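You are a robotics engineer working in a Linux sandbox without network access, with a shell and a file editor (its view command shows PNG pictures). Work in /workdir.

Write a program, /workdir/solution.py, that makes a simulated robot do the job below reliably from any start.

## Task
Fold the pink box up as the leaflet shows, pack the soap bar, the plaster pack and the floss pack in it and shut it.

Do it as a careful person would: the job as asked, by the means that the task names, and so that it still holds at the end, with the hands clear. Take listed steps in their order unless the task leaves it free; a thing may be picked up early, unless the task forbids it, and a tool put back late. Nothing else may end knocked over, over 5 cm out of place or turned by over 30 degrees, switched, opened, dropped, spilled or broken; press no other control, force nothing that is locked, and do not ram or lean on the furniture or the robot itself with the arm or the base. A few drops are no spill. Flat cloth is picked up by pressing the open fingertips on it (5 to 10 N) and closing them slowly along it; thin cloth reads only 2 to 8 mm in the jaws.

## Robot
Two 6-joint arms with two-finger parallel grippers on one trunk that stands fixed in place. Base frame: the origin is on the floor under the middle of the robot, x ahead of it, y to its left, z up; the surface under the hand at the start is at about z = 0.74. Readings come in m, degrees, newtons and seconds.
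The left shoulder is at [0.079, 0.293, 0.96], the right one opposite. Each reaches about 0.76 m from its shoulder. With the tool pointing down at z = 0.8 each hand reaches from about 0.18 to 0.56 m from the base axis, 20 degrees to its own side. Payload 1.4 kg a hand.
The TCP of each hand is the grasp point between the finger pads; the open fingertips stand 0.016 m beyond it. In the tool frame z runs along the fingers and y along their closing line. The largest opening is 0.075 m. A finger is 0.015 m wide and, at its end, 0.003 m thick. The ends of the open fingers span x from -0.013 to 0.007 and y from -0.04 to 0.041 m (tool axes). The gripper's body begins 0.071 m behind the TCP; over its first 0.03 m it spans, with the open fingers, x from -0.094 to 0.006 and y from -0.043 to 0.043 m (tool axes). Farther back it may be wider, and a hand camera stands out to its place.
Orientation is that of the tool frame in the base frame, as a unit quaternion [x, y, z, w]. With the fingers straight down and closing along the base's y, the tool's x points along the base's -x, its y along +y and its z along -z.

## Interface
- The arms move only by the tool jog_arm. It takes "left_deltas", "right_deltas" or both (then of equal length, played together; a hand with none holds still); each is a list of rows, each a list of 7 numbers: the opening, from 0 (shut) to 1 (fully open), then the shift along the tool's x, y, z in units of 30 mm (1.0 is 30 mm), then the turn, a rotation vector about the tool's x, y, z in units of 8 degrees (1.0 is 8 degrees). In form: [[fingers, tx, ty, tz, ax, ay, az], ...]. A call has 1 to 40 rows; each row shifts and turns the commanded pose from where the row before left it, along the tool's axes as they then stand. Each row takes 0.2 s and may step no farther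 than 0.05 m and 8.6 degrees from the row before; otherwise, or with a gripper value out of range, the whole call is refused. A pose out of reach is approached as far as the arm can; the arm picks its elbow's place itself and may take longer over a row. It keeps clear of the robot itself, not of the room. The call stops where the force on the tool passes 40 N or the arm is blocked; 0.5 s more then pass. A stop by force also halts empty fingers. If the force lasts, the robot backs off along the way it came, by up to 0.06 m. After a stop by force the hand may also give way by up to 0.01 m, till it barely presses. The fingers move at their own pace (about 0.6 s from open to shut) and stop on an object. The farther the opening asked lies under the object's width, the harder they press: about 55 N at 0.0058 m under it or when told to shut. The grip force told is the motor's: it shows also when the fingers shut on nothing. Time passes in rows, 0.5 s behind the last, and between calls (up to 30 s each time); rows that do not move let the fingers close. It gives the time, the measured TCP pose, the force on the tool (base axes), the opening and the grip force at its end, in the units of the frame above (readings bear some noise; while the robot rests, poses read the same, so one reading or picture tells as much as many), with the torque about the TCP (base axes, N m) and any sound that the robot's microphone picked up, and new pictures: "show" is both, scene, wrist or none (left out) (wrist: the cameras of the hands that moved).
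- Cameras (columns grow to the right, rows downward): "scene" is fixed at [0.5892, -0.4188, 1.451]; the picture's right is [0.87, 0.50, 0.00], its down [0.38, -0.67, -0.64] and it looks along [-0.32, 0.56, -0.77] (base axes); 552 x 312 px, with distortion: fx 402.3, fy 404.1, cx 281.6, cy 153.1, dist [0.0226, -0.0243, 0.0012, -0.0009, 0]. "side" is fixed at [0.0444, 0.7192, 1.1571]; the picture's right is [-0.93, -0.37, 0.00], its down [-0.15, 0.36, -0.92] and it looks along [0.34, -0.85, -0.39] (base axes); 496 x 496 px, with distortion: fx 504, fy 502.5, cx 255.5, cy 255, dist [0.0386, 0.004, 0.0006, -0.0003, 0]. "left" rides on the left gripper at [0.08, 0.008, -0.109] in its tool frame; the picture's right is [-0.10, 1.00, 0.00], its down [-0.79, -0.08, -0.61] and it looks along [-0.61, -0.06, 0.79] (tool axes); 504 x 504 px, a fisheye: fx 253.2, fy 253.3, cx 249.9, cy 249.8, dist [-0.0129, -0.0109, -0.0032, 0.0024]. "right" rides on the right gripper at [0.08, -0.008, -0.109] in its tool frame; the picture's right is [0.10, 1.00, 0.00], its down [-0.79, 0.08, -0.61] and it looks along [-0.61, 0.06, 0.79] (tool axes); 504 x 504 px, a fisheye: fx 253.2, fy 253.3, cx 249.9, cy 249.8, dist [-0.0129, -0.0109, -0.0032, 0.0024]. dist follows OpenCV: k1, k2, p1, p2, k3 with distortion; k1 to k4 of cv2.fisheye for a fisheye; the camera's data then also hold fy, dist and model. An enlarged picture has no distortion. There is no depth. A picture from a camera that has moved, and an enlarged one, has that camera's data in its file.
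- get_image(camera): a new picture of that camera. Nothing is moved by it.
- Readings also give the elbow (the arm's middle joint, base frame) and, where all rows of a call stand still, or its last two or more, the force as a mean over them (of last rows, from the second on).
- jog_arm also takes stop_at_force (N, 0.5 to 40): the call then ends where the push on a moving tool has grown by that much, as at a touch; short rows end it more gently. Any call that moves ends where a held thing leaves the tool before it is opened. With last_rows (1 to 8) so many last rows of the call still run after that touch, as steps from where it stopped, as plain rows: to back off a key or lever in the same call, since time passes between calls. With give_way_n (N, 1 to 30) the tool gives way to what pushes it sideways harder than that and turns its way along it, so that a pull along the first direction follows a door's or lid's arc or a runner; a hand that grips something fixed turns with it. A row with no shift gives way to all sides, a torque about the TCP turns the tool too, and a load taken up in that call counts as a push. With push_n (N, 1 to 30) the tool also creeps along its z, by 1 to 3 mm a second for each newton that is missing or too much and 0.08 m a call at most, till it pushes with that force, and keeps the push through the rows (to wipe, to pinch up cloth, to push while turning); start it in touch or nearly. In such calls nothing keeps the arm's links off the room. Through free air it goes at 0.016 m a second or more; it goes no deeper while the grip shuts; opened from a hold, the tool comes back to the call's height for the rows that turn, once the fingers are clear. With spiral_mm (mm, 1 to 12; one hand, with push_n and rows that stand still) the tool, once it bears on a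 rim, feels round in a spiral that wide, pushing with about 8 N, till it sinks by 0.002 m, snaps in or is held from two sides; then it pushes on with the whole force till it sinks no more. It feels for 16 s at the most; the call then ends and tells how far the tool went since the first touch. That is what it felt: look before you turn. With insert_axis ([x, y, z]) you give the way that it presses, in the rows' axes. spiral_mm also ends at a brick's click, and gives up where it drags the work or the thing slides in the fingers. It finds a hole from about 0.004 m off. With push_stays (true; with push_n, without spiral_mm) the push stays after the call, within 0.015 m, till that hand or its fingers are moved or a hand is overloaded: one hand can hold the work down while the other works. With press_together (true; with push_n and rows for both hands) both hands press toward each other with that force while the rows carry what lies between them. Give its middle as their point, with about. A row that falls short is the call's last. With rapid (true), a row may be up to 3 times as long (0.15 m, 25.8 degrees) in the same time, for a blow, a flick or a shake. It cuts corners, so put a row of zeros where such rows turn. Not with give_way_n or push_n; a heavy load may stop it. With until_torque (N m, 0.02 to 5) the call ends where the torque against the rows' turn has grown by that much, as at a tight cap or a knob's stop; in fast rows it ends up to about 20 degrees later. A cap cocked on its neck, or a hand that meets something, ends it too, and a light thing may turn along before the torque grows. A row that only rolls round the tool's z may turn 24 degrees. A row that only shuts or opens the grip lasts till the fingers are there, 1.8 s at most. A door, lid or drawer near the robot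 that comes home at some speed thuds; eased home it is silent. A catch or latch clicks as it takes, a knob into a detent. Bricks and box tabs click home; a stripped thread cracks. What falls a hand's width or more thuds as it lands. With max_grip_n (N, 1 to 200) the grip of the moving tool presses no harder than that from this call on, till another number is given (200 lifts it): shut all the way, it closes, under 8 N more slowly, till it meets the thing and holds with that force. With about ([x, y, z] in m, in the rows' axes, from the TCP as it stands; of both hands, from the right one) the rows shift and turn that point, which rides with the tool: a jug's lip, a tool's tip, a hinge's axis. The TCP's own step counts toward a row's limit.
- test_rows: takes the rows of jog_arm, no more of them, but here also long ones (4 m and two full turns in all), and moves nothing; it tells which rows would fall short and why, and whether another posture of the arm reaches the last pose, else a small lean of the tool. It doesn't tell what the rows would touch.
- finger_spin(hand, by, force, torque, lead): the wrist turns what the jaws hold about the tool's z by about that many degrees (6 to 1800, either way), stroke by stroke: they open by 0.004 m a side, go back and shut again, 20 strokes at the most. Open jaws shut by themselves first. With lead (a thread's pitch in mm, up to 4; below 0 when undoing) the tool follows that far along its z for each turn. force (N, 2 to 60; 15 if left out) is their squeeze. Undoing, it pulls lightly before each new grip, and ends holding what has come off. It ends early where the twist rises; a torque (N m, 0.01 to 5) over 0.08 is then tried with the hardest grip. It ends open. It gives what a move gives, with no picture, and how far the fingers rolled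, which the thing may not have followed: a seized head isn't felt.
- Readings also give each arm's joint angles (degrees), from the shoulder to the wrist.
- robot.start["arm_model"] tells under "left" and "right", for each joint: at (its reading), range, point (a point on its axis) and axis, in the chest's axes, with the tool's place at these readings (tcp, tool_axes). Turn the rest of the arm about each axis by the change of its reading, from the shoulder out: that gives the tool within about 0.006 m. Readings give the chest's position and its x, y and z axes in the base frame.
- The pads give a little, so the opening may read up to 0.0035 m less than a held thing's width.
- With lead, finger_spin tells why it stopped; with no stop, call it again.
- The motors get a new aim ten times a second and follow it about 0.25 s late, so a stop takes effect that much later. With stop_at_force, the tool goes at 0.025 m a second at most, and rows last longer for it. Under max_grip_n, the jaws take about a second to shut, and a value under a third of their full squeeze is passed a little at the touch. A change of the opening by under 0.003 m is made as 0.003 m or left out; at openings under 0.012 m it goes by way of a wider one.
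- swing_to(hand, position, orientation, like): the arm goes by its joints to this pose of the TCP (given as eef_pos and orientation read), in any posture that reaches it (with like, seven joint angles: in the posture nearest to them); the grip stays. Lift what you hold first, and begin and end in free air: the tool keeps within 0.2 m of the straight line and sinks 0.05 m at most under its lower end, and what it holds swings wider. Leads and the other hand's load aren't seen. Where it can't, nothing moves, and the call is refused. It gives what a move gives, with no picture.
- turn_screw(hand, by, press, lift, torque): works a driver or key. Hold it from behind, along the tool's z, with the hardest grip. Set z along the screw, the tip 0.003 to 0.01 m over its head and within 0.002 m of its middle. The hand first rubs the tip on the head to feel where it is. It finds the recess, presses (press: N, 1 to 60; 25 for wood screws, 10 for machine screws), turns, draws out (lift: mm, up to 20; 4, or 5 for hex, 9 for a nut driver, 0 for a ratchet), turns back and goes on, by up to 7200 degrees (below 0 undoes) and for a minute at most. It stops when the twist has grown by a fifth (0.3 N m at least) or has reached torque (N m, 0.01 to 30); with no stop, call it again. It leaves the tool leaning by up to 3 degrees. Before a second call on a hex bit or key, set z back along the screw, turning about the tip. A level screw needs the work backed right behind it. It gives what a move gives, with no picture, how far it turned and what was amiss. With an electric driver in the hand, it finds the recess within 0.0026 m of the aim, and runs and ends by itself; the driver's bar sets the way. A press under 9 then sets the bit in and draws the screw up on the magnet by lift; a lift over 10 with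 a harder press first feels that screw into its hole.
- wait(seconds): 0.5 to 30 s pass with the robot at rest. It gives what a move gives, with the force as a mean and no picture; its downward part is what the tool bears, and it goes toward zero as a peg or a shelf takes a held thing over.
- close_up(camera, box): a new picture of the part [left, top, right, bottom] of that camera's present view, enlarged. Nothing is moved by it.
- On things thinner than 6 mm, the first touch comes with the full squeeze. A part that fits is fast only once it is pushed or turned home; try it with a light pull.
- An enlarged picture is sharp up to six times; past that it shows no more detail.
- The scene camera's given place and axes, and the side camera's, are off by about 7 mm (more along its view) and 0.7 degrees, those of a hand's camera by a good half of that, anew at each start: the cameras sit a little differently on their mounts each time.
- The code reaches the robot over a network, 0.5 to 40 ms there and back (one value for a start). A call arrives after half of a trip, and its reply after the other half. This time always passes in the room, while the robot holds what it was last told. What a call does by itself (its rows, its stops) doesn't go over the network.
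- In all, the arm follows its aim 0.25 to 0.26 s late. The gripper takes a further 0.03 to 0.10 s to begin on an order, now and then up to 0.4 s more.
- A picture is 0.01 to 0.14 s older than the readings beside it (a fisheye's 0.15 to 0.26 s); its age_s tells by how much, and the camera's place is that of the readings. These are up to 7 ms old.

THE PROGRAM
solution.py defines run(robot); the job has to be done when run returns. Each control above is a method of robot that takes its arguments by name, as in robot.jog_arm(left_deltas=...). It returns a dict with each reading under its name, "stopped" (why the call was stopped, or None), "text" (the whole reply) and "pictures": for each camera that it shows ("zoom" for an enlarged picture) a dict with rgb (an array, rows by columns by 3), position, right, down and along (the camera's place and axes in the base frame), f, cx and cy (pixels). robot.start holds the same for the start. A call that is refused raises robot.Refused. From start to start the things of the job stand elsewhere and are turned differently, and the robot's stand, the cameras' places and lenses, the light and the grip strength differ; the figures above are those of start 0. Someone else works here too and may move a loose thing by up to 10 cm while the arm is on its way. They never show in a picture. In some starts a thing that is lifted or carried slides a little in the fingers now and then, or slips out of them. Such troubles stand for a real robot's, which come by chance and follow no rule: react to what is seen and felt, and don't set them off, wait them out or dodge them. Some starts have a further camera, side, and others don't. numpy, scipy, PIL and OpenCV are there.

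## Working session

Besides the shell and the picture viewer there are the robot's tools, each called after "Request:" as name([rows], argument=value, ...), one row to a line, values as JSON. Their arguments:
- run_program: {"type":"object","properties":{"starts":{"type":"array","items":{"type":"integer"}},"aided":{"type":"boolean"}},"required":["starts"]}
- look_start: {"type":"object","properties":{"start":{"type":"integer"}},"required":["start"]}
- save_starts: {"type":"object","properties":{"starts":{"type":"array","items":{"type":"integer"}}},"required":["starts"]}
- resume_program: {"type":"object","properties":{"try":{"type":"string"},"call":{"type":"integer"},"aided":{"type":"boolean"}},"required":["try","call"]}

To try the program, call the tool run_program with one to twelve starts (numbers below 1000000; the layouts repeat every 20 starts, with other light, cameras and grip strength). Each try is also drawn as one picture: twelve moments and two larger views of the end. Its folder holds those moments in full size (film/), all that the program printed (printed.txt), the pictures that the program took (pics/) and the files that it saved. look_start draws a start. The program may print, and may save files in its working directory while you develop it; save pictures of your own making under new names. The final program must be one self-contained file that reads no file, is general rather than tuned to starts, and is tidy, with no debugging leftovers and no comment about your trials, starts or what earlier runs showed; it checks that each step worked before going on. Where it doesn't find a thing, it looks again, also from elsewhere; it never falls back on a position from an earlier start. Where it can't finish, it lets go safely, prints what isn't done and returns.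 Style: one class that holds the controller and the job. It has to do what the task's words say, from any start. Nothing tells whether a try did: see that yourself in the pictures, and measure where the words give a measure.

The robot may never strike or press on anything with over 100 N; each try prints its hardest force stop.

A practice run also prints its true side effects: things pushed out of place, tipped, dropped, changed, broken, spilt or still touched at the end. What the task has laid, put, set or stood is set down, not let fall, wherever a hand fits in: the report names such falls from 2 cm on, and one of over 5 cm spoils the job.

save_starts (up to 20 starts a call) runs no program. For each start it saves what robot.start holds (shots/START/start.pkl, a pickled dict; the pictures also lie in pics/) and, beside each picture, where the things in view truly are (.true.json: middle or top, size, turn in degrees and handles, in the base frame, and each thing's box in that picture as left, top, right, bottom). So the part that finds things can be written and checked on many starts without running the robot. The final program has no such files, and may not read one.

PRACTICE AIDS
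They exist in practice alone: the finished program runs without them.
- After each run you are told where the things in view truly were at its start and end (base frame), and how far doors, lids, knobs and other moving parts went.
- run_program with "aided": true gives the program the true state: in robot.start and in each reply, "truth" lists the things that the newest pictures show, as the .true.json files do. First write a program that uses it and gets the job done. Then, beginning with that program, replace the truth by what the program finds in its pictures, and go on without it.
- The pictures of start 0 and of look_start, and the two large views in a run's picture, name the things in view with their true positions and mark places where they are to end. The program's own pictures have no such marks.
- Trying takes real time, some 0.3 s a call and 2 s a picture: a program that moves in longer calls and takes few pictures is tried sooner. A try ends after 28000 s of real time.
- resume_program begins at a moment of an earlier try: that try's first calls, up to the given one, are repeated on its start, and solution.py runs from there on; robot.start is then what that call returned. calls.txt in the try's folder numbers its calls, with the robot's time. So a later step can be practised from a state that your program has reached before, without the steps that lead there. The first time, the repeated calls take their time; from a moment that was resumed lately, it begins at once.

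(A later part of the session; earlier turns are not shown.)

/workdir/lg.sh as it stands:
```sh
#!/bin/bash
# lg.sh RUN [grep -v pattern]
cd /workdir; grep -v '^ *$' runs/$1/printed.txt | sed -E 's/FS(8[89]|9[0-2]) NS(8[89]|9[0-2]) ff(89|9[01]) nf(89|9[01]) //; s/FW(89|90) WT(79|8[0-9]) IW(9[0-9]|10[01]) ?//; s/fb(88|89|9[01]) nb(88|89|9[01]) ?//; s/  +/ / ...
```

```bash
cd /workdir; cat > lgx.sh <<'EOF'
#!/bin/bash
# usage: lgx.sh RUN FROM_TAG [pattern]
W=420 ./lg.sh $1 | grep -v 'held thing\|roll_front' | sed -n "/CKPT $2/,\$p" | grep -E "${3:-.}" | sed -e 's/approached as far as the arm can//; s/ F\[[^]]*\]//; s/fb9. nb9. //; s/ hand\[.*//; s/(the readings are.*//; s/ t0)/)/' -e "s/'//g" -e 's/, move, move, move_both, command_for//; s/ w[0-9.]* g[0-9]*//' | cut -c1-${C:-190}
EOF
chmod +x lgx.sh; for r in 141 148 153; do echo == $r; ./lgx.sh 087_start$r front 'MISHAP|Mishap|bendfit|find_box|bent|CKPT|reach|stopped|shift' | head -34; done
```

```text
== 141
634.0 #412 CKPT front: box(350 12 176.0) 
 shift to [340. 80. 176.]
657.8 #430 shifted: box(344 76 175.0) 
 find_box #462 err[-2.8 1.7 0. ] 0.3 nb-3 BW-48 LID-16
723.1 #462 CKPT back: box(340 79 175.0) BW91 LID27 FL1
 bendfit #471 m70 before [43.1 10.7 0. 0. 0. ] after [43. 10.7 0. 0. 0. ] true [42.5 11.1 0.1 0.1 1.2] tip [-1. -1.7 0.3]
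756.0 #483 bent near wing: box(341 79 175.0) BW42 LID11 nw68 FL1
 bendfit #487 m0 before [43.1 14. 68. 0. 0. ] after [41.7 11. 68.5 0. 0. ] true [42. 11.1 67.6 0.1 1.2] tip [-0. -3.4 -1.1]
779.7 #500 bent near wing: box(339 79 174.0) BW37 LID11 nw90 FL1
 bendfit #504 m639 before [43.1 4. 92. 0. 0. ] after [40.4 5.5 92. 0. 0. ] true [37.4 11.1 90.5 0.1 1.2] tip [1.6 -3.1 2.3]
790.0 #509 MISHAP Failed [fold_lid, bend, bend]: box(339 80 174.0) BW37 LID11 fw3 nw90 FL1
Mishap: the far wing is not between the fingers.
 find_box #527 err[-4. 1.8 0. ] 0.3 nb-3 BW-25 LID+14
 bendfit #536 m111 before [11.8 24.8 91.2 1.5 3.1] after [10.7 26. 91. 1.5 1.1] true [10.4 11.1 90.5 1.4 1.2] tip [-0.9 1. 0.7]
856.1 #548 bent far wing: box(334 91 176.0) BW12 LID11 fw67 nw90 FL1
 bendfit #552 m23 before [11.8 4. 91. 67. 1.1] after [14.8 9.3 90.9 67.3 1.3] true [11.9 13.1 90.5 66.8 1.1] tip [1.7 -0.7 0.6]
880.5 #564 bent far wing: box(332 90 174.0) BW11 LID13 fw91 nw90 FL1
885.6 #565 fold_lid: R[-14.8 338.1 118.6] box(332 90 174.0) BW11 LID13 fw91 nw90 FL-1 right hand out of reach, : row 22 (row 22: the arm would meet the robots body; short by 0.013 m and 0.0 
885.6 #565 MISHAP Failed [fold_lid, bend, bend, travel]: box(332 90 174.0) BW11 LID13 fw91 nw90 FL-1 right hand out of reach, : row 22 (row 22: the arm would meet the robots body; short by 0
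Mishap: the right hand has not got to where it was sent.
890.9 #570 let_go: R[-15.1 337.4 118.4] box(332 90 174.0) BW11 LID13 fw91 nw90 FL-1 right hand out of reach, : row 1 (row 1: the arm would meet the robots body; short by 0.011 m and 0.0 degr
892.5 #572 let_go: R[-15.4 337.1 118. ] box(332 90 174.0) BW11 LID13 fw91 nw90 FL-1 right hand out of reach, : row 1 (row 1: the arm would meet the robots body; short by 0.012 m and 0.0 degr
 find_box #585 err[-3.4 1.2 0. ] 0.3 nb-3 FL-5
932.3 #591 fold_lid: R[-13.7 325.5 106.8] box(332 90 174.0) BW11 LID13 fw91 nw90 FL-1 right hand out of reach, : row 19 (row 19: the arm would meet the robots body; short by 0.006 m and 0.0 
932.3 #591 MISHAP Failed [fold_lid, bend, bend, travel]: box(332 90 174.0) BW11 LID13 fw91 nw90 FL-1 right hand out of reach, : row 19 (row 19: the arm would meet the robots body; short by 0
Mishap: the right hand has not got to where it was sent.
937.6 #596 let_go: R[-14.7 324.8 104.3] box(335 90 174.0) BW11 LID13 fw91 nw90 FL-1 right hand out of reach, : row 1 (row 1: the arm would meet the robots body; short by 0.015 m and 0.0 degr
939.2 #598 let_go: R[-14.9 324.8 104.3] box(335 90 174.0) BW11 LID13 fw91 nw90 FL-1 right hand out of reach, : row 1 (row 1: the arm would meet the robots body; short by 0.016 m and 0.0 degr
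 find_box #611 err[-4.3 1. 0. ] -0.0 nb-3 FL-6
977.4 #617 fold_lid: R[-15.9 326.9 105.7] box(335 90 174.0) BW11 LID13 fw91 nw90 FL-1 right hand out of reach, : row 19 (row 19: the arm would meet the robots body; short by 0.01 m and 0.0 d
977.4 #617 MISHAP Failed [fold_lid, bend, bend, travel]: box(335 90 174.0) BW11 LID13 fw91 nw90 FL-1 right hand out of reach, : row 19 (row 19: the arm would meet the robots body; short by 0
Mishap: the right hand has not got to where it was sent.
982.7 #622 let_go: R[-16.4 326.9 105.7] box(335 90 174.0) BW11 LID13 fw91 nw90 FL-1 right hand out of reach, : row 1 (row 1: the arm would meet the robots body; short by 0.015 m and 0.0 degr
984.3 #624 let_go: R[-16.5 326.9 105.2] box(335 90 174.0) BW11 LID13 fw91 nw90 FL-1 right hand out of reach, : row 1 (row 1: the arm would meet the robots body; short by 0.015 m and 0.0 degr
== 148
693.4 #439 CKPT front: box(375 -29 -2.0) 
 shift to [360. -50. 6.]
716.1 #457 shifted: box(365 -51 5.0) 
 look #461 left bring_within_reach: m[3] err[-6.5 -0.2 0. ] -0.1 fb-3 nb-5
 sight #461 bring_within_reach True sc0.86 plas(578 44 -94) true(589 36 749 -93)
 look #468 left bring_within_reach: m[3] err[-6.5 0.5 0. ] 0.2 fb-3 nb-5
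 sight #468 bring_within_reach True sc0.88 plas(556 46 -74) true(566 42 749 -74)
 look #471 left bring_within_reach: m[1] err[-6.7 0.7 0. ] 0.2 fb-2 nb-5
 sight #471 bring_within_reach True sc0.92 soap(590 202 -81) true(600 198 750 -83)
 look #480 left bring_within_reach: m[0] err[-6.8 1. 0. ] 0.2 fb-2 nb-5
 sight #480 bring_within_reach True sc0.93 soap(563 205 -84) true(573 202 750 -83)
 find_box #512 err[-5.4 3.6 0. ] 0.6 fb-2 nb-8 BW-47
836.8 #512 CKPT back: box(361 -55 5.0) BW91 LID12 FL1
 bendfit #521 m56 before [43.5 10.5 0. 0. 0. ] after [43.2 10.7 0. 0. 0. ] true [42.3 11.6 0. 0.3 1.2] tip [-0.8 -2.7 -0.2]
870.2 #532 bent near wing: box(361 -55 5.0) BW39 LID12 nw68 FL1
 bendfit #536 m0 before [43.5 14. 68. 0. 0. ] after [39.4 10.9 68.5 0. 0. ] true [39. 11.6 67.6 0.3 1.2] tip [0.1 -2.2 0.2]
895.6 #550 bent near wing: box(359 -56 7.0) BW28 LID12 nw87 FL1
 bendfit #554 m565 before [43.5 4. 92. 0. 0. ] after [40.9 2.5 92. 0. 0. ] true [28.4 11.6 86.9 0.3 1.2] tip [3. -2.6 2.3]
905.4 #558 MISHAP Failed [fold_lid, bend, bend]: box(359 -56 7.0) BW28 LID11 nw87 FL1
Mishap: the far wing is not between the fingers.
 find_box #576 err[-6.3 3.9 0. ] 0.7 fb-2 nb-5 BW+2 LID-2
 bendfit #585 m290 before [30.5 8.4 88. -1.1 1.3] after [29.5 9.3 87.7 -1. 0.2] true [28.4 10.6 86.9 0.3 1.2] tip [-0.2 -0.3 1.4]
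973.5 #599 bent far wing: box(359 -56 7.0) BW35 LID11 fw67 nw87 FL1
 bendfit #603 m5 before [30.5 4. 87.7 67. 0.2] after [34.7 9.3 87.7 67. 1.2] true [35.2 9.1 86.9 66.7 1.2] tip [-0.6 -0.5 0.3]
997.6 #615 bent far wing: box(358 -55 8.0) BW35 LID9 fw92 nw87 FL-1
 bendfit #619 m680 before [30.5 2. 87.7 92. 1.2] after [31.1 2.1 87.7 92. 1.3] true [35.1 8.9 86.9 91.7 -1.1] tip [0.5 0.7 -0.5]
1016.0 #626 MISHAP Failed [fold_lid, bend, bend]: box(358 -55 8.0) BW35 LID50 fw92 nw87 FL109
Mishap: the flap has not been taken all the way.
 find_box #644 err[-6.2 -3.1 0. ] 1.3 fb-2 nb-5 BW-27 LID+18 fw+20 nw+13 FL-55
 shift to [360. -50. 6.]
1066.6 #657 shifted: box(367 -54 5.0) BW12 LID26 fw92 nw87 FL63
 bendfit #667 m522 before [8.2 43.4 100.2 111.7 8.9] after [8.4 43.1 100.2 111.7 9.2] true [12.1 26. 86.9 91.7 63.1] tip [0.1 0.1 0.7]
1100.5 #678 bent flap: box(368 -56 5.0) BW14 LID26 fw92 nw87 FL59
 find_box #689 err[-6.8 -1.7 0. ] 1.1 fb-2 nb-4 BW-3 LID-25 fw-47 nw-11 FL+39
== 153
686.4 #427 CKPT front: box(365 -11 2.0) 
 shift to [360. -50. 6.]
711.1 #445 shifted: box(357 -41 7.0) 
 look #449 left bring_within_reach: m[0] err[3.4 -8.3 0. ] -0.8 nb-5
 sight #449 bring_within_reach True sc0.90 soap(654 12 76) true(650 18 750 -101)
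 look #456 left bring_within_reach: m[4] err[3.5 -8.6 0. ] -0.8 nb-5
 sight #456 bring_within_reach True sc0.89 soap(539 -22 81) true(538 -16 750 -101)
 look #460 right bring_within_reach: m[0] err[3.5 -8.6 0. ] -0.8 nb-5
 sight #460 bring_within_reach True sc0.84 flos(635 -116 -8) true(633 -109 749 -99)
 look #466 right bring_within_reach: m[0] err[3.5 -8.6 0. ] -0.8 nb-5
 sight #466 bring_within_reach True sc0.88 flos(603 -117 -10) true(602 -110 749 -100)
 look #469 right bring_within_reach: m[0] err[3.5 -8.6 0. ] -0.8 nb-5
 sight #469 bring_within_reach True sc0.90 flos(604 -118 -10) true(602 -110 749 -100)
 look #478 right bring_within_reach: m[30] err[3.5 -8.5 0. ] -0.8 nb-5
 sight #478 bring_within_reach True sc0.88 flos(596 -119 -13) true(596 -111 749 -100)
 look #482 left bring_within_reach: m[0] err[3.5 -8.5 0. ] -0.8 nb-5
 sight #482 bring_within_reach True sc0.81 plas(648 126 17) true(644 134 749 22)
 look #491 left bring_within_reach: m[0] err[3.5 -8. 0. ] -0.7 nb-5
 sight #491 bring_within_reach True sc0.81 plas(616 122 -2) true(609 132 749 6)
 find_box #523 err[4. -4.1 0. ] -0.7 nb-5 BW-48
915.0 #523 CKPT back: box(354 -43 7.0) BW91 LID12 FL1
 bendfit #532 m55 before [42.7 11. 0. 0. 0. ] after [42.5 11.3 0. 0. 0. ] true [42.1 11.6 -0. 0.5 1.2] tip [-1.4 -1.8 -0.9]
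948.5 #543 bent near wing: box(354 -43 8.0) BW40 LID12 nw67 FL1
 bendfit #547 m14 before [42.7 14. 68. 0. 0. ] after [40. 11.2 67.8 0. 0. ] true [39.7 11.6 67.4 0.5 1.2] tip [1.1 -2. 0.4]
970.9 #558 bent near wing: box(353 -43 9.0) BW34 LID12 nw90 FL1
 bendfit #562 m1131 before [42.7 4. 92. 0. 0. ] after [42.4 3.8 92. 0. 0. ] true [34.5 11.6 90.5 0.5 1.2] tip [0.8 0.3 1. ]
979.8 #565 MISHAP Failed [fold_lid, bend, bend]: box(353 -43 9.0) BW34 LID4 nw90 FL1
Mishap: the far wing is not between the fingers.
 find_box #583 err[4.4 -4.5 0. ] -0.8 nb-4
 bendfit #592 m228 before [36.1 1.6 91.4 0.2 2. ] after [34.9 3.3 91.2 -0.5 0.3] true [34.5 3.5 90.5 0.5 1.2] tip [-1.3 -1.6 1.8]
1045.8 #604 bent far wing: box(352 -43 9.0) BW40 LID4 fw67 nw90 FL1
 bendfit #608 m2 before [36.1 4. 91.2 67. 0.3] after [38.3 4.9 91.2 67.3 -0.3] true [40.2 3.5 90.5 66.7 1.2] tip [1.4 -1.7 -0.2]
1070.4 #620 bent far wing: box(350 -41 11.0) BW40 LID4 fw91 nw90 FL-1
 bendfit #624 m263 before [36.1 2. 91.2 92. -0.3] after [37.4 4.1 91.2 92.6 -1. ] true [39.9 3.5 90.5 91.4 -1.1] tip [1.8 -0.3 2. ]
```

```bash
cd /workdir && ls && ls runs | tail -20 && cat src/40_lid.py
```

```text
cal1.pkl
cal1.py
cal2.py
dev
fallback_081.py
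geo0.py
handfit.py
l2.sh
last.sh
lg.sh
lgx.sh
mk.sh
mk20.sh
mock.py
mont.py
near.sh
pics
rect.py
runs
shots
showtrue.py
solution.py
src
src_049
src_051
src_055
src_058
src_064
src_067
src_068
src_077
src_078
src_080
src_084
src_085
src_087
src_old
start0
tips.py
tips2.py
tri.py
086_start142
086_start145
086_start146
086_start148
086_start149
086_start151
086_start153
086_start154
086_start155
086_start156
087_start124
087_start141
087_start142
087_start146
087_start148
087_start151
087_start153
087_start154
087_start155
087_start156

    def behind_lid(self, angle, radius, width=0, push=0.0):
        """Aim that sets the upper fingertip behind the lid, at an angle and a radius about the back wall's crease."""
        c, s = polar(angle)
        point = np.array([0, 81.6 + radius * c + 3 * s, 1.5 + radius * s - 3 * c])
        return self.aim(point, stance(0, 10, -68), width, -1, push * np.array([0, -s, 0.5 * c]))

    def raise_back(self):
        """Tip the box so that a finger fits under the lid, then hold the box down and stand the back wall up with that finger."""
        lifter, holder = self.hand_at(1), self.hand_at(-1)
        self.make_room("lid", 1)
        self.bring_within_reach()
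        self.park(lifter)
        point, axes = self.side_grip(1, -1, 36, 34, 29)

        def tipped(degrees):
            tilt, edge = turn(X, degrees), -83 * Y
            return self.aim(edge + tilt @ (point - edge), tilt @ axes)

        self.grip_wall(holder, point, axes, 40)
        self.travel(lifter, self.behind_lid(13, 280))
        self.follow(holder, [tipped(degrees) for degrees in (7, 14, 20)])
        self.move(lifter, [self.behind_lid(17, 196)], 12)
        self.move(holder, [tipped(10), tipped(0), self.aim(point, axes, force=-15 * UP)], 8)
        self.move(lifter, [self.behind_lid(*place) for place in ((30, 194), (44, 185), (48, 125), (54, 90))], 12)
        self.follow(lifter, [self.behind_lid(angle, 90, 0, 2) for angle in (68, 84, 98, 106)])
        self.wait(5)
        self.move(lifter, [self.behind_lid(*place) for place in ((90, 90), (65, 90), (42, 95), (20, 280))], 15)
        self.expect("back wall", 42, 3)
        self.expect("lid", 12, 2)
        self.let_go(holder, 36, 70)
        self.find_box([["back wall"]])
        if self.angle("back wall") < 28:
            raise Failed("the back wall does not stay up")

    def on_raised(self, bend, angles, width=0, lead=0):
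        """Aim that holds a wing or the flap by its faces, with the back wall, the lid and that panel at these angles."""
        shape = self.state[:SHAPE].copy()
        shape[[FOLD["back wall"], FOLD["lid"], FOLD[bend.panel]]] = np.radians(angles)
        panel = np.linalg.inv(box_frame(shape)) @ panel_poses(shape)[0][bend.panel]
        axes = turn([*PANELS[bend.panel][2], 0], lead) @ turn(UP, bend.slant) @ stance(0, 0, -90) @ turn(UP, bend.twist)
        return self.aim(carry(panel, np.multiply(bend.point, MM)) / MM, panel[:3, :3] @ axes, width)

    def bend(self, hand, bend):
        """Take a wing or the flap of the raised lid by its faces, and turn it about its crease so far that this sets."""
        first = np.array([self.angle(name) for name in ("back wall", "lid", bend.panel)])
        lead = max(bend.least - first[2], 0)
        width = min(44 + 0.6 * lead, OPENING)
        self.travel(hand, drawn_back(self.on_raised(bend, first, width, lead), 45))
        self.fit_view(hand, self.view(hand))
        ready = self.on_raised(bend, first, width, lead)
        self.move(hand, [drawn_back(ready, 30), ready], 15)
        self.settle(hand, ready, 1.5 * MM)
        if self.jaws(hand, 0, 40) < 0.8:
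            raise Failed(f"the {bend.panel} is not between the fingers")
        stroke = [self.on_raised(bend, angles) for angles in np.linspace(first + (0, 0, lead), bend.top, 8)]
        self.move(hand, stroke, 10)
        self.settle(hand, stroke[-1], 0)
        self.wait(3)
        if self.width(hand) < 0.8 or gap(self.tool(hand), stroke[-1].pose)[1] > 8:
            raise Failed(f"the {bend.panel} has not been taken all the way")
        self.move(hand, [self.on_raised(bend, angles) for angles in np.linspace(bend.top, bend.rest, 4)], 10)
        self.let_go(hand, 36, 50)
        for name, degrees in zip(("back wall", "lid", bend.panel), (first[0], *bend.rest[1:])):
            self.expect(name, degrees, 2)

    def fold_lid(self):
        """Crease the wings and the flap while the other hand holds the base down."""
        bender, holder = self.hand_at(1), self.hand_at(-1)
        self.keep_site()
        self.park(bender)
        self.press_on(holder, 25, -12, stance(90, 33), 18)
        while self.strokes:
            self.bend(bender, self.strokes[0])
            self.strokes.pop(0)
        self.park(bender)
        self.ease(holder, 70)
        self.find_box([["near wing"], ["far wing"], ["flap"]])
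        self.strokes = [bend for bend in BENDS if self.angle(bend.panel) < bend.rest[2] - 18]
        if self.strokes:
            raise Failed(f"the {self.strokes[0].panel} does not stay in")

    def over_lid(self, lid, push=0.0, width=60):
        """Aim that backs the back wall with one fingertip and holds the lid that far above level with the other."""
        c, s = polar(lid)
        lower = np.array([0, 84.6, 44])
        roll = lid + np.degrees(np.arcsin((3 + 6.5 * c - 3 * s) / width))
        return self.aim(lower, stance(0, 10, -roll), width, 1, -push * Y, 2.3 * np.array([0, -s, -c]))

    def on_flap(self, lid, flap, clear=0.0):
        """A point outside the flap, and the way into it there, with the lid that far above level."""
        c, s = polar(flap - lid)
        inward = np.array([0, s, -c])
        hinge = np.array([0, 81.6, 50.5]) + 152.9 * np.array([0, -1, 1]) * np.r_[0, polar(lid)]
        return hinge + 30 * np.array([0, -c, -s]) - (2.5 + clear) * inward, inward

    def hold_ridge(self, hand):
        """Lay the shut fingers across the front wall's ridge and press the box onto the table by it."""
        axes = stance(0, 10, 62)
        self.travel(hand, self.aim((0, -105, 85), axes))
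        self.look(hand)
        above = self.aim((0, -67, 61), axes)
        self.move(hand, [above])
        self.settle(hand, above, 1.5 * MM)
        self.move(hand, [self.aim((0, -66, 53), axes, force=-down * UP) for down in (2, 9)], 8)
        if self.fingertip(hand)[2] < 42:
            raise Failed("the hand has missed the front wall's ridge")

    def lower_lid(self, closer, tucker):
        """Bring the lid over with its wings inside the sides, while the other hand holds the box."""
        self.hold_ridge(tucker)
        self.travel(closer, self.behind_lid(20, 255, 26), 190)
        self.move(closer, [self.behind_lid(angle, radius, 26) for angle, radius in ((30, 150), (40, 90), (50, 70))], 15)
        self.follow(closer, [self.behind_lid(angle, 66, 26, 2.5) for angle in (65, 78, 90)])
        self.follow(closer, [self.over_lid(lid, 1, width) for lid, width in ((64, 40), (60, 60), (52, 60), (45, 60), (38, 60), (31, 60), (24, 60))])
        self.move(closer, [self.over_lid(24, 0.5)], 6)
        self.ease(tucker, 5, 55)

    def tuck_flap(self, closer, tucker):
        """Fold the flap in past square while the lid comes down, so that it enters behind the inner wall."""
        tuck = stance(0, 10, 35)
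        self.move(tucker, [self.aim((0, -118, 105), tuck)])
        point, inward = self.on_flap(24, 60, 8)
        self.move(tucker, [self.aim(point, tuck)])
        backed, offset = self.fingertip(closer, 1)[1], np.zeros(3)
        for lid, flap, push in ((24, 70, 1), (23, 84, 2), (22, 98, 3), (21, 110, 3.5), (17, 109, 3.5), (13.5, 106, 3.5)):
            point, inward = self.on_flap(lid, flap, -0.8 * push)
            self.move_both({tucker: [self.aim(point + offset, tuck, force=push * unit(inward + Y))], closer: [self.over_lid(lid, 0.4 * push)]}, 5)
            point[1] += self.fingertip(closer, 1)[1] - backed
            offset = np.clip(offset + 0.7 * (point - self.fingertip(tucker)), -15, 15)
        self.move_both({tucker: [self.aim(point + (0, -14, 2), tuck)], closer: [self.over_lid(9, 0)]}, 5)

    def press_home(self, closer, tucker):
        top = stance(0, 10, 30)
        self.move(tucker, [self.aim((0, -100, 100), top), self.aim((0, -43, 95), top)])
        self.move_both({tucker: [self.aim((0, -46, 70), top, force=-2 * UP), self.aim((0, -48, 52), top, force=-9 * UP)],
                        closer: [self.over_lid(6), self.over_lid(1)]}, 6)
        self.wait(5)
        height = self.fingertip(tucker)[2]
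        self.ease(closer, 60)
        self.ease(tucker, 50)
        if height > 56:
            raise Failed("the lid does not go down")

    def shut(self):
        closer, tucker = self.hand_at(1), self.hand_at(-1)
        self.keep_site()
        self.park(closer)
        self.lower_lid(closer, tucker)
        self.tuck_flap(closer, tucker)
        self.press_home(closer, tucker)
        self.park(closer)
        for name, degrees in (("back wall", 88), ("flap", 86), ("far wing", 91), ("near wing", 91)):
            self.expect(name, degrees, 3)
        self.travel(tucker, self.aim((-20, -90, 110), stance(0, 15, 20), OPENING))
        self.wait(3)
        self.inspect(tucker, "lid", 93)
        self.park(tucker)
        if self.angle("back wall") + self.angle("lid") < 172:
            raise Failed("the lid does not stay shut")
```

```bash
cd /workdir && cat src/00_head.py && cat lgx.sh && cat mk.sh
```

```text
"""Fold a roll-end postal box from its flat blank, pack three things in it and shut it.

Box frame: origin on the table under the middle of the base, y toward the lid, x toward the side that lies
farther from the robot. It is left-handed where the lid lies to the robot's right, so that the same moves
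serve with the hands' parts swapped. Places in the box frame and openings are in mm, the room is in metres.
"""
import re
from collections import namedtuple
from contextlib import suppress
from itertools import product, takewhile

import cv2
import numpy as np
from scipy.ndimage import map_coordinates
from scipy.spatial.transform import Rotation

MM = 0.001
HANDS = ("left", "right")
JOINTS = [0, 1, 3, 4, 5, 6]
OPENING = 75
CARD = 3 * MM
X, Y, UP = np.eye(3)
SIDE, END = {1: "far", -1: "near"}, {1: "back", -1: "front"}
COMPLIANCE = 1.1 / np.array([80, 80, 80, 10, 10, 10])


def mirrored(points):
    return [(-x, y) for x, y in reversed(points)]


def symmetric(half):
    return half + mirrored(half)


def blank_panels():
    """Name: (parent, point on the crease, crease direction, outline), in mm on the flat blank."""
    side = [(86.5, -78.3), (135.4, -78.3), (135.4, 78.3), (86.5, 78.3)]
    front_ear = [(89.5, -137.7), (123.2, -137.7), (133.4, -118), (133.4, -78.3), (89.5, -78.3)]
    back_ear = [(89.5, 78.3), (133.4, 78.3), (133.4, 113.7), (123, 133.7), (89.5, 133.7)]
    wing = [(82.2, 136), (92.6, 139.5), (105.3, 151.3), (114.3, 164.6), (122.8, 181.6), (122.8, 260), (82.2, 277.3)]
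    inner = [(29.5, -184.2), (32.5, -187.2), (62.5, -187.2), (65.5, -184.2), (80.7, -184.2), (83.5, -137.3)]
    return {
        "base": (None, (0, 0), (1, 0), symmetric([(86.5, -81.6), (86.5, 81.6)])),
        "far side": ("base", (86.5, 0), (0, -1), side),
        "near side": ("base", (-86.5, 0), (0, 1), mirrored(side)),
        "far front ear": ("far side", (0, -78.3), (-1, 0), front_ear),
        "near front ear": ("near side", (0, -78.3), (-1, 0), mirrored(front_ear)),
        "far back ear": ("far side", (0, 78.3), (1, 0), back_ear),
        "near back ear": ("near side", (0, 78.3), (1, 0), mirrored(back_ear)),
        "front wall": ("base", (0, -81.6), (-1, 0), symmetric([(88, -130.6), (88, -81.6)])),
        "wall top": ("front wall", (0, -130.6), (-1, 0), symmetric([(83.5, -137.3), (83.5, -130.6)])),
        "inner wall": ("wall top", (0, -137.3), (-1, 0), symmetric(inner)),
        "back wall": ("base", (0, 81.6), (1, 0), symmetric([(86.5, 81.6), (86.5, 130.7)])),
        "lid": ("back wall", (0, 130.7), (1, 0), symmetric([(82.2, 130.7), (82.2, 283.6)])),
        "far wing": ("lid", (82.2, 0), (0, -1), wing),
        "near wing": ("lid", (-82.2, 0), (0, 1), mirrored(wing)),
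        "flap": ("lid", (0, 283.6), (1, 0), symmetric([(76.7, 283.6), (65.2, 324)])),
    }


PANELS = blank_panels()
CREASES = list(PANELS)[1:]

# Length, width and height of the things to pack, and their places in the box (mm).
GOODS = {"soap bar": (78, 50, 20), "plaster pack": (70, 46, 19), "floss pack": (56, 48, 18)}
SLOTS = {"soap bar": (0, 38), "plaster pack": (-33, -26), "floss pack": (40, -25)}
TABLE = 0.74
ALOFT = 220
ASIDES = (0, 20, -20, 40, -40, 60, -60)
TIP = np.array([2, 0, 15.5])
ROBOT_PLATE = np.array(list(product([0.15, 0.17], np.arange(-0.45, 0.45, 0.015), [0.8, 0.83, 0.853])))

# Where the box best stands for a stage of the work (m; y counts toward its lid), the rectangles that have to be free
# of things then, and the points that have to be over the table and at least so far (m) from the robot.
Stage = namedtuple("Stage", "x y footprint outposts swing", defaults=[0])
TRAY, FLAT_FRONT = [(-90, -90), (92, 325)], [(-90, -188), (92, 0)]
FLAT_SIDE, FLAT_WING = [(0, -138), (150, 134)], [(0, 136), (123, 277)]
NEAR_WALL, NEAR_EDGE = [((-95, -80), 0.2), ((-95, 80), 0.2)], [((-139, -55), 0.212), ((-139, 39), 0.212)]
STAGES = {
    "blank": Stage(0.39, -0.03, [TRAY, FLAT_FRONT, FLAT_WING, FLAT_SIDE], NEAR_WALL + NEAR_EDGE),
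    "far side": Stage(0.365, -0.03, [TRAY, FLAT_FRONT, FLAT_WING, FLAT_SIDE], [((-75, -80), 0.22), ((-75, 80), 0.22)]),
    "near side": Stage(0.365, -0.03, [TRAY, FLAT_FRONT, FLAT_WING], NEAR_WALL + NEAR_EDGE),
    "front": Stage(0.365, -0.03, [TRAY, FLAT_FRONT, FLAT_WING], NEAR_WALL),
    "lid": Stage(0.36, -0.05, [TRAY, FLAT_WING, [(0, -90), (115, 250)]], NEAR_WALL + [((0, 0), 0.34), ((0, 300), 0.32)], 2.6),
}

# How a panel is creased from the table: the end whose hand pushes, the point of the edge (mm) with that hand's yaw, opening
# and lean, the degrees to which it is pushed, at which it comes to rest, and the least that will do, and the other hand's hold.
Crease = namedtuple("Crease", "end edge yaw width lean top rest least hold axes")
FOLDS = {
    "far side": Crease(-1, (135.4, -55, 0), 90, 70, 28, 143, 78, 74, (15, 52), (-90, 33, 0)),
    "near side": Crease(-1, (-135.4, -55, 0), 90, 70, 28, 143, 78, 74, (-15, 52), (-90, 33, 0)),
}

# The strokes that crease the wings and the flap of the raised lid: the point that is gripped (mm), the hand's slant and twist there,
# the panel's least angle that the arm can match, and the angles of back wall, lid and panel at the stroke's top and at rest.
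Bend = namedtuple("Bend", "panel point slant twist least top rest")
BENDS = [
    Bend("near wing", (-104, 248, 0), 10, 180, 40, (38, 8, 118), (40, 14, 68)),
    Bend("near wing", (-104, 248, 0), 47, 180, 0, (36, -10, 157), (40, 4, 92)),
    Bend("far wing", (104, 248, 0), -5, 0, 0, (38, 2, 116), (40, 4, 67)),
    Bend("far wing", (104, 248, 0), -47, 0, 100, (38, 0, 157), (39, 2, 92)),
    Bend("flap", (0, 303, 0), 20, 0, 0, (28, 2, 108), (39, 2, 62)),
]

# Fingertip paths that fold the front: y and z (mm), the hand's lean and roll, its opening, and its push along y and z (N).
HOOK = [(-165, 28, 0, 40, 0, 0.7, 0.7), (-156, 49, 0, 20, 0, 1.5, 0.5), (-137, 66, 0, -5, 0, 2.5, -0.5), (-119, 68, 0, -28, 0, 3.5, -2),
        (-103, 61, 0, -28, 0, 3.5, -2.5), (-97, 57, 0, -25, 0, 3, -3)]
RAISE = [(-150, 5, 0, 55, 75, 0, 0), (-128, 6, 0, 55, 75, 0.5, 1), (-119, 18, 0, 56, 75, 1.5, 2.5), (-111, 27, 0, 58, 75, 2, 2),
         (-101, 33, 0, 58, 75, 3, 1.5), (-90, 37, 0, 58, 75, 3.5, 0), (-81, 37, 0, 58, 75, 4, -1.5)]
PRESS = [(-83, 35, 0, 52, 56, 3.5, -2), (-83, 35, 0, 40, 50, 2.5, -3), (-83, 35, 0, 28, 45, 1.5, -5), (-83, 35, 0, 20, 42, 1, -6),
         (-83, 34, 0, 11, 40, 0.5, -7)]
SQUEEZE = [(-83, 27, -6, 0, 31, 1, -5), (-83, 26, -16, 1, 24, 1, -3), (-83, 24, -24, 1, 15, 0, -3)]

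# Places in the estimator's state: the box, its creases, then the errors of each arm and fixed camera.
BOX, HANDED = slice(0, 4), 4
FOLD = {name: 5 + i for i, name in enumerate(CREASES)}
SHAPE = 5 + len(CREASES)
ARM_PRIOR = {
    "zero": [0.015, 0.015, 0.015, 0.02, 0.02, 0.05],
    "gain": [0.01] * 6,
    "sag": [0.0, 0.0015, 0.0015, 0.008, 0.01, 0.0],
    "play": [0.002, 0.001, 0.001, 0.002, 0.002, 0.003],
    "local": [0.002, 0.002, 0.003, 0.004, 0.004, 0.004],
    "foot": [0.002] * 3 + [0.004] * 3,
    "mount": [0.003] * 3 + [0.005] * 3,
}
ARM_SIZE = 6 * len(ARM_PRIOR)
ARM = {hand: {kind: slice(SHAPE + i * ARM_SIZE + 6 * j, SHAPE + i * ARM_SIZE + 6 * j + 6)
              for j, kind in enumerate(ARM_PRIOR)} for i, hand in enumerate(HANDS)}
FIXED = {name: slice(SHAPE + 2 * ARM_SIZE + 6 * i, SHAPE + 2 * ARM_SIZE + 6 * i + 6)
         for i, name in enumerate(("scene", "side"))}
STATES = SHAPE + 2 * ARM_SIZE + 12


# A true tool pose, an opening, and the (force, point) pairs that the hand is to press with there.
Aim = namedtuple("Aim", "pose width pushes")

# A picture and the true pose of its camera.
View = namedtuple("View", "picture camera")


class Failed(Exception):
    """A step of the job could not be done."""


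def unit(v):
    return np.asarray(v, float) / np.linalg.norm(v)


def skew(v):
    return np.array([[0, -v[2], v[1]], [v[2], 0, -v[0]], [-v[1], v[0], 0]])


def exp_turn(vector):
    """Rotation matrix of a rotation vector in radians."""
    return cv2.Rodrigues(np.asarray(vector, float))[0]


def log_turn(matrix):
    return Rotation.from_matrix(matrix).as_rotvec()


def turn(axis, degrees):
    return exp_turn(unit(axis) * np.radians(degrees))


def frame(position, rotation):
    pose = np.eye(4)
    pose[:3, :3], pose[:3, 3] = rotation, position
    return pose


def nudge(six):
    return frame(six[:3], exp_turn(six[3:]))


def carry(pose, points):
    return np.asarray(points, float) @ pose[:3, :3].T + pose[:3, 3]


def between(a, b, share):
    rotation = a[:3, :3] @ exp_turn(share * log_turn(a[:3, :3].T @ b[:3, :3]))
    return frame(a[:3, 3] + share * (b[:3, 3] - a[:3, 3]), rotation)


def gap(a, b):
    """Distance and angle between two poses."""
    return np.linalg.norm(a[:3, 3] - b[:3, 3]), np.degrees(np.linalg.norm(log_turn(a[:3, :3].T @ b[:3, :3])))


def stance(yaw=0, lean=0, roll=0):
    """Tool axes. At yaw 0 the jaws close along y, lean points the fingers toward x and roll toward y."""
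    return turn(UP, yaw) @ turn(X, roll) @ turn(Y, -lean) @ np.diag([-1.0, 1.0, -1.0])


def drawn_back(aim, back, up=0):
    """The aim, drawn back along the fingers and lifted (mm), without its pushes."""
    return Aim(frame(up * MM * UP, np.eye(3)) @ aim.pose @ frame(-back * MM * UP, np.eye(3)), aim.width, ())


def outside(points, low, high):
    """How far the nearest of the points lies outside a block; below 0 if one lies in it."""
    return np.maximum(np.subtract(low, points), np.subtract(points, high)).max(-1).min()


def wrapped(angle, period=2 * np.pi):
    return (angle + period / 2) % period - period / 2


def polar(degrees):
    return np.cos(np.radians(degrees)), np.sin(np.radians(degrees))


def given_camera(picture):
    axes = np.array([picture["right"], picture["down"], picture["along"]]).T
    return frame(picture["position"], Rotation.from_matrix(axes).as_matrix())


def project(picture, camera, points):
    """Pixels of points, for the lens of this picture standing at this pose."""
    x, y, z = np.moveaxis((points - camera[:3, 3]) @ camera[:3, :3], -1, 0)
    k = picture.get("dist")
    if picture.get("model") == "fisheye":
        radius = np.hypot(x, y) + 1e-12
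        angle = np.arctan2(radius, z)
        scale = angle * np.polyval([k[3], k[2], k[1], k[0], 1], np.minimum(angle, 1.2) ** 2) / radius
        x, y = x * scale, y * scale
    else:
        x, y = x / np.maximum(z, MM), y / np.maximum(z, MM)
        if k is not None:
            r2 = np.minimum(x * x + y * y, 1.0)
            scale = np.polyval([k[4], k[1], k[0], 1], r2)
            x, y = (x * scale + 2 * k[2] * x * y + k[3] * (r2 + 2 * x * x),
                    y * scale + 2 * k[3] * x * y + k[2] * (r2 + 2 * y * y))
    return np.stack([picture["cx"] + picture["f"] * x, picture["cy"] + picture.get("fy", picture["f"]) * y], -1)


def sample(image, pixels):
    return map_coordinates(image, [pixels[..., 1], pixels[..., 0]], order=1, cval=np.nan)


def box_frame(shape):
    return frame(shape[:3], exp_turn(UP * shape[3]) @ np.diag([np.sign(shape[HANDED]), 1, 1]))


def panel_poses(shape):
    """Pose of each panel (mapping flat-blank points to the room) and each crease's point and axis."""
    poses = {"base": box_frame(shape) @ frame(UP * CARD / 2, np.eye(3))}
    axes = {}
    for name in CREASES:
        parent, point, direction, _ = PANELS[name]
        point, direction = np.array([*point, 0]) * MM, np.array([*direction, 0.0])
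        rotation = exp_turn(direction * shape[FOLD[name]])
        poses[name] = poses[parent] @ frame(point - rotation @ point, rotation)
        axes[name] = carry(poses[parent], point), poses[parent][:3, :3] @ direction * np.sign(shape[HANDED])
    return poses, axes


def crease_of(name):
    """A point on a panel's crease and the way out from it to the panel's edge, on the flat blank."""
    _, point, direction, _ = PANELS[name]
    return np.array([*point, 0.0]), np.cross(UP, [*direction, 0.0])


def outline(name):
    return np.array(PANELS[name][3], float) * MM


def on_panel(name, points, margin=0.0):
    """Whether flat-blank points lie on the panel's convex hull, widened by the margin."""
    corners = cv2.convexHull(outline(name).astype(np.float32))[:, 0].astype(float)
    along = np.roll(corners, -1, 0) - corners
    outward = np.c_[along[:, 1], -along[:, 0]] / np.linalg.norm(along, axis=1)[:, None]
    return (points[..., :2] @ outward.T - (corners * outward).sum(1) < margin).all(-1)


def rim_samples(name, step=5 * MM):
    """Points along a panel's outline, their outward normals, and the panel (or "") creased on there."""
    corners = outline(name)
    relatives = [other for other in PANELS if PANELS[other][0] == name or other == PANELS[name][0]]
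    points, normals = [], []
    for a, b in zip(corners, np.roll(corners, -1, 0)):
        length = np.linalg.norm(b - a)
        if length > 10 * MM:
            count = max(1, round((length - 5 * MM) / step))
            along = (b - a) / length
            for distance in 2.5 * MM + (np.arange(count) + 0.5) / count * (length - 5 * MM):
                points.append([*(a + along * distance), 0])
                normals.append([along[1], -along[0], 0])
    points, normals = np.array(points), np.array(normals)
    joined = np.full(len(points), "", object)
    for other in relatives:
        joined[on_panel(other, points + 0.5 * MM * normals)] = other
    return points, normals, joined


def overhead(view, middle, cells, step):
    """The view as seen from straight above, on a square grid of a level plane; rows go along x. Black where unseen."""
    offsets = np.arange(-cells, cells + 1) * step
    points = np.stack(np.meshgrid(offsets, offsets, [0.0], indexing="ij"), -1)[:, :, 0] + middle
    pixels = project(view.picture, view.camera, points).astype(np.float32)
    return cv2.remap(view.picture["rgb"], pixels[..., 0], pixels[..., 1], cv2.INTER_LINEAR).astype(np.float32)


def shadow(view, faces, middle, cells, step):
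    """The cells of such a grid that the faces (polygons in the room) hide from the view."""
    eye, hidden = view.camera[:3, 3], np.zeros((2 * cells + 1,) * 2, np.uint8)
    for face in faces:
        reach = 1 / np.maximum((eye[2] - face[:, 2:]) / (eye[2] - middle[2]), 0.25)
        corners = (eye + (face - eye) * reach - middle)[:, 1::-1] / step + cells
        cv2.fillPoly(hidden, [np.round(corners * 16).astype(np.int32)], 1, shift=4)
    return hidden


def balanced(rgb):
    """Colours as shares of those of the pale table nearby."""
    light = rgb.mean(-1)
    pale = (np.ptp(rgb, axis=-1) < 0.2 * light) & (light > 0.55 * np.percentile(light, 90))
    if pale.sum() < 50:
        return rgb / 180
    typical = np.median(rgb[pale], axis=0)
    pale &= np.ptp(rgb / typical, axis=-1) < 0.07 * light / typical.mean()
    small = cv2.resize(np.dstack([rgb, np.ones_like(light)]) * pale[..., None], (24, 24), interpolation=cv2.INTER_AREA)
    near = cv2.resize(cv2.GaussianBlur(small, (0, 0), 1.2), light.shape[::-1]) + 0.01 * np.r_[typical, 1]
    return (rgb * near[..., 3:] / near[..., :3]).astype(np.float32)


def disc(radius):
    return cv2.getStructuringElement(cv2.MORPH_ELLIPSE, (2 * round(radius) + 1,) * 2)


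def likeness(name, rgb, step):
    """Two layers of an overhead picture: how much it looks like the named thing, and like what that stands on."""
    red, green, blue = np.moveaxis(balanced(rgb), -1, 0)
    total = red + green + blue + 0.1
    pink = ((red - green) / total > 0.055) & ((red - green) / total < 0.3) & (blue > 0.9 * green) & (total > 0.4)
    like, ground = pink, total > 1.5
    if name in GOODS:
        like = {"soap bar": (green - blue) / total > 0.14,
                "plaster pack": (red - np.maximum(green, blue)) / total > 0.22,
                "floss pack": (blue > red) & (blue > 1.08) | ((blue - red) / total > 0.03) & (blue > 0.7)}[name]
        like = cv2.morphologyEx((like & (total > 0.3)).astype(np.uint8), cv2.MORPH_CLOSE, disc(5 * MM / step))
        for blob in cv2.findContours(like, cv2.RETR_EXTERNAL, cv2.CHAIN_APPROX_SIMPLE)[0]:
            if max(cv2.minAreaRect(blob)[1]) * step < 0.11:
                cv2.fillConvexPoly(like, cv2.convexHull(blob), 1)
        ground = pink | ground & (np.abs(red - blue) / total < 0.12)
    return np.dstack([np.where(like, 1, -1.0 * (total > 1.5)), np.where(like, -1, ground)]).astype(np.float32)


def match(name, views, faces_at, middle, yaws, span, radius, step):
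    """How well a thing's shadow fits its colour, for each yaw and each shift from the middle by up to span.

    Each view that shows the thing wholly adds about 1 there.
    """
    cells = round(radius / step)
    scores = np.zeros((len(yaws),) + (2 * round(span / step) + 1,) * 2, np.float32)
    for view in views:
        layers = likeness(name, overhead(view, middle, cells + round(span / step), step), step)
        for score, yaw in zip(scores, yaws):
            inside = shadow(view, faces_at(yaw), middle, cells, step)
            ring = cv2.dilate(inside, disc(9 * MM / step)) - inside
            pattern = np.dstack([part / max(part.sum(), 1) / 2 for part in (inside, ring)])
            score += cv2.matchTemplate(layers, pattern.astype(np.float32), cv2.TM_CCORR)
    return scores


def best_match(scores, middle, yaws, step):
    """The best place (x, y, yaw) of a match, and its score."""
    turned, row, column = np.unravel_index(scores.argmax(), scores.shape)
    return np.r_[middle[:2] + (np.array([row, column]) - scores.shape[1] // 2) * step, yaws[turned]], float(scores.max())


def block_faces(name, place, table):
    """The faces that show a thing's colour: of the white floss pack only the top does."""
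    length, width, height = np.multiply(GOODS[name], MM)
    ring = np.array([(1, 1, 0), (-1, 1, 0), (-1, -1, 0), (1, -1, 0)]) * (length / 2, width / 2, 0)
    low = carry(frame([*place[:2], table], exp_turn(UP * place[2])), ring)
    high = low + height * UP
    sides = [np.array([low[i - 1], low[i], high[i], high[i - 1]]) for i in range(4)]
    return [high] + sides * (name != "floss pack")


def box_faces(shape):
    return [carry(pose, np.c_[outline(name), np.zeros(len(outline(name)))]) for name, pose in panel_poses(shape)[0].items()]


def misfit(view, shape):
    """Shares of the box's picture in which card shows beside a box of this shape, and in which the table shows through it."""
    red, green, blue = np.moveaxis(cv2.GaussianBlur(view.picture["rgb"].astype(np.float32), (0, 0), 1), -1, 0)
    pinkness = (red - green) / (red + green + 20)
    pink = (pinkness > 0.07) & (pinkness < 0.35) & (blue > 0.85 * green)
    pale = (pinkness < 0.04) & (green > 0.6 * np.percentile(green, 90))
    inside = np.zeros(pink.shape, np.uint8)
    for name, pose in panel_poses(shape)[0].items():
        cv2.fillPoly(inside, [np.round(project(view.picture, view.camera, carry(pose, RIMS[name][0]))).astype(np.int32)], 1)
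    blobs = cv2.connectedComponents(cv2.morphologyEx(pink.astype(np.uint8), cv2.MORPH_OPEN, disc(2)))[1]
    card = np.isin(blobs, blobs[inside > 0]) & (blobs > 0)
    slack = disc(3 * MM * view.picture["f"] / np.linalg.norm(view.camera[:3, 3] - shape[:3]) + 1)
    return np.array([(card & (cv2.dilate(inside, slack) == 0)).sum(), (pale & (cv2.erode(inside, slack) > 0)).sum()]) / max(inside.sum(), 1)


def first_belief(place=(0, 0, 0)):
    """The estimator's state and covariance before it has learnt anything, with the blank lying flat at a place (x, y, yaw)."""
    state, spread = np.zeros(STATES), np.zeros(STATES)
    state[BOX], state[HANDED] = (*place[:2], TABLE, place[2]), np.sign(np.cos(place[2]))
    spread[BOX] = 0.01, 0.01, 0.003, 0.03
    for hand in HANDS:
        for kind, values in ARM_PRIOR.items():
            spread[ARM[hand][kind]] = values
    for errors in FIXED.values():
        spread[errors] = [0.006] * 3 + [0.01] * 3
    return state, np.diag(spread ** 2)


def panel_grid(name):
    corners = outline(name)
    spans = [np.linspace(low, high, 2 + round((high - low) / 0.012)) for low, high in zip(corners.min(0), corners.max(0))]
    grid = np.array(list(product(*spans, [0.0])))
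    return grid[on_panel(name, grid, 0.1 * MM)]


RIMS = {name: rim_samples(name) for name in PANELS}
GRIDS = {name: np.vstack([panel_grid(name), RIMS[name][0]]) for name in PANELS}


#!/bin/bash
# usage: lgx.sh RUN FROM_TAG [pattern]
W=420 ./lg.sh $1 | grep -v 'held thing\|roll_front' | sed -n "/CKPT $2/,\$p" | grep -E "${3:-.}" | sed -e 's/approached as far as the arm can//; s/ F\[[^]]*\]//; s/fb9. nb9. //; s/ hand\[.*//; s/(the readings are.*//; s/ t0)/)/' -e "s/'//g" -e 's/, move, move, move_both, command_for//; s/ w[0-9.]* g[0-9]*//' | cut -c1-${C:-190}
#!/bin/bash
cd /workdir
if [ -n "$1" ]; then cat src/*.py dev/harness.py "$@" dev/tail.py > solution.py; else cat src/*.py > solution.py; fi
python3 -c "import solution"
```

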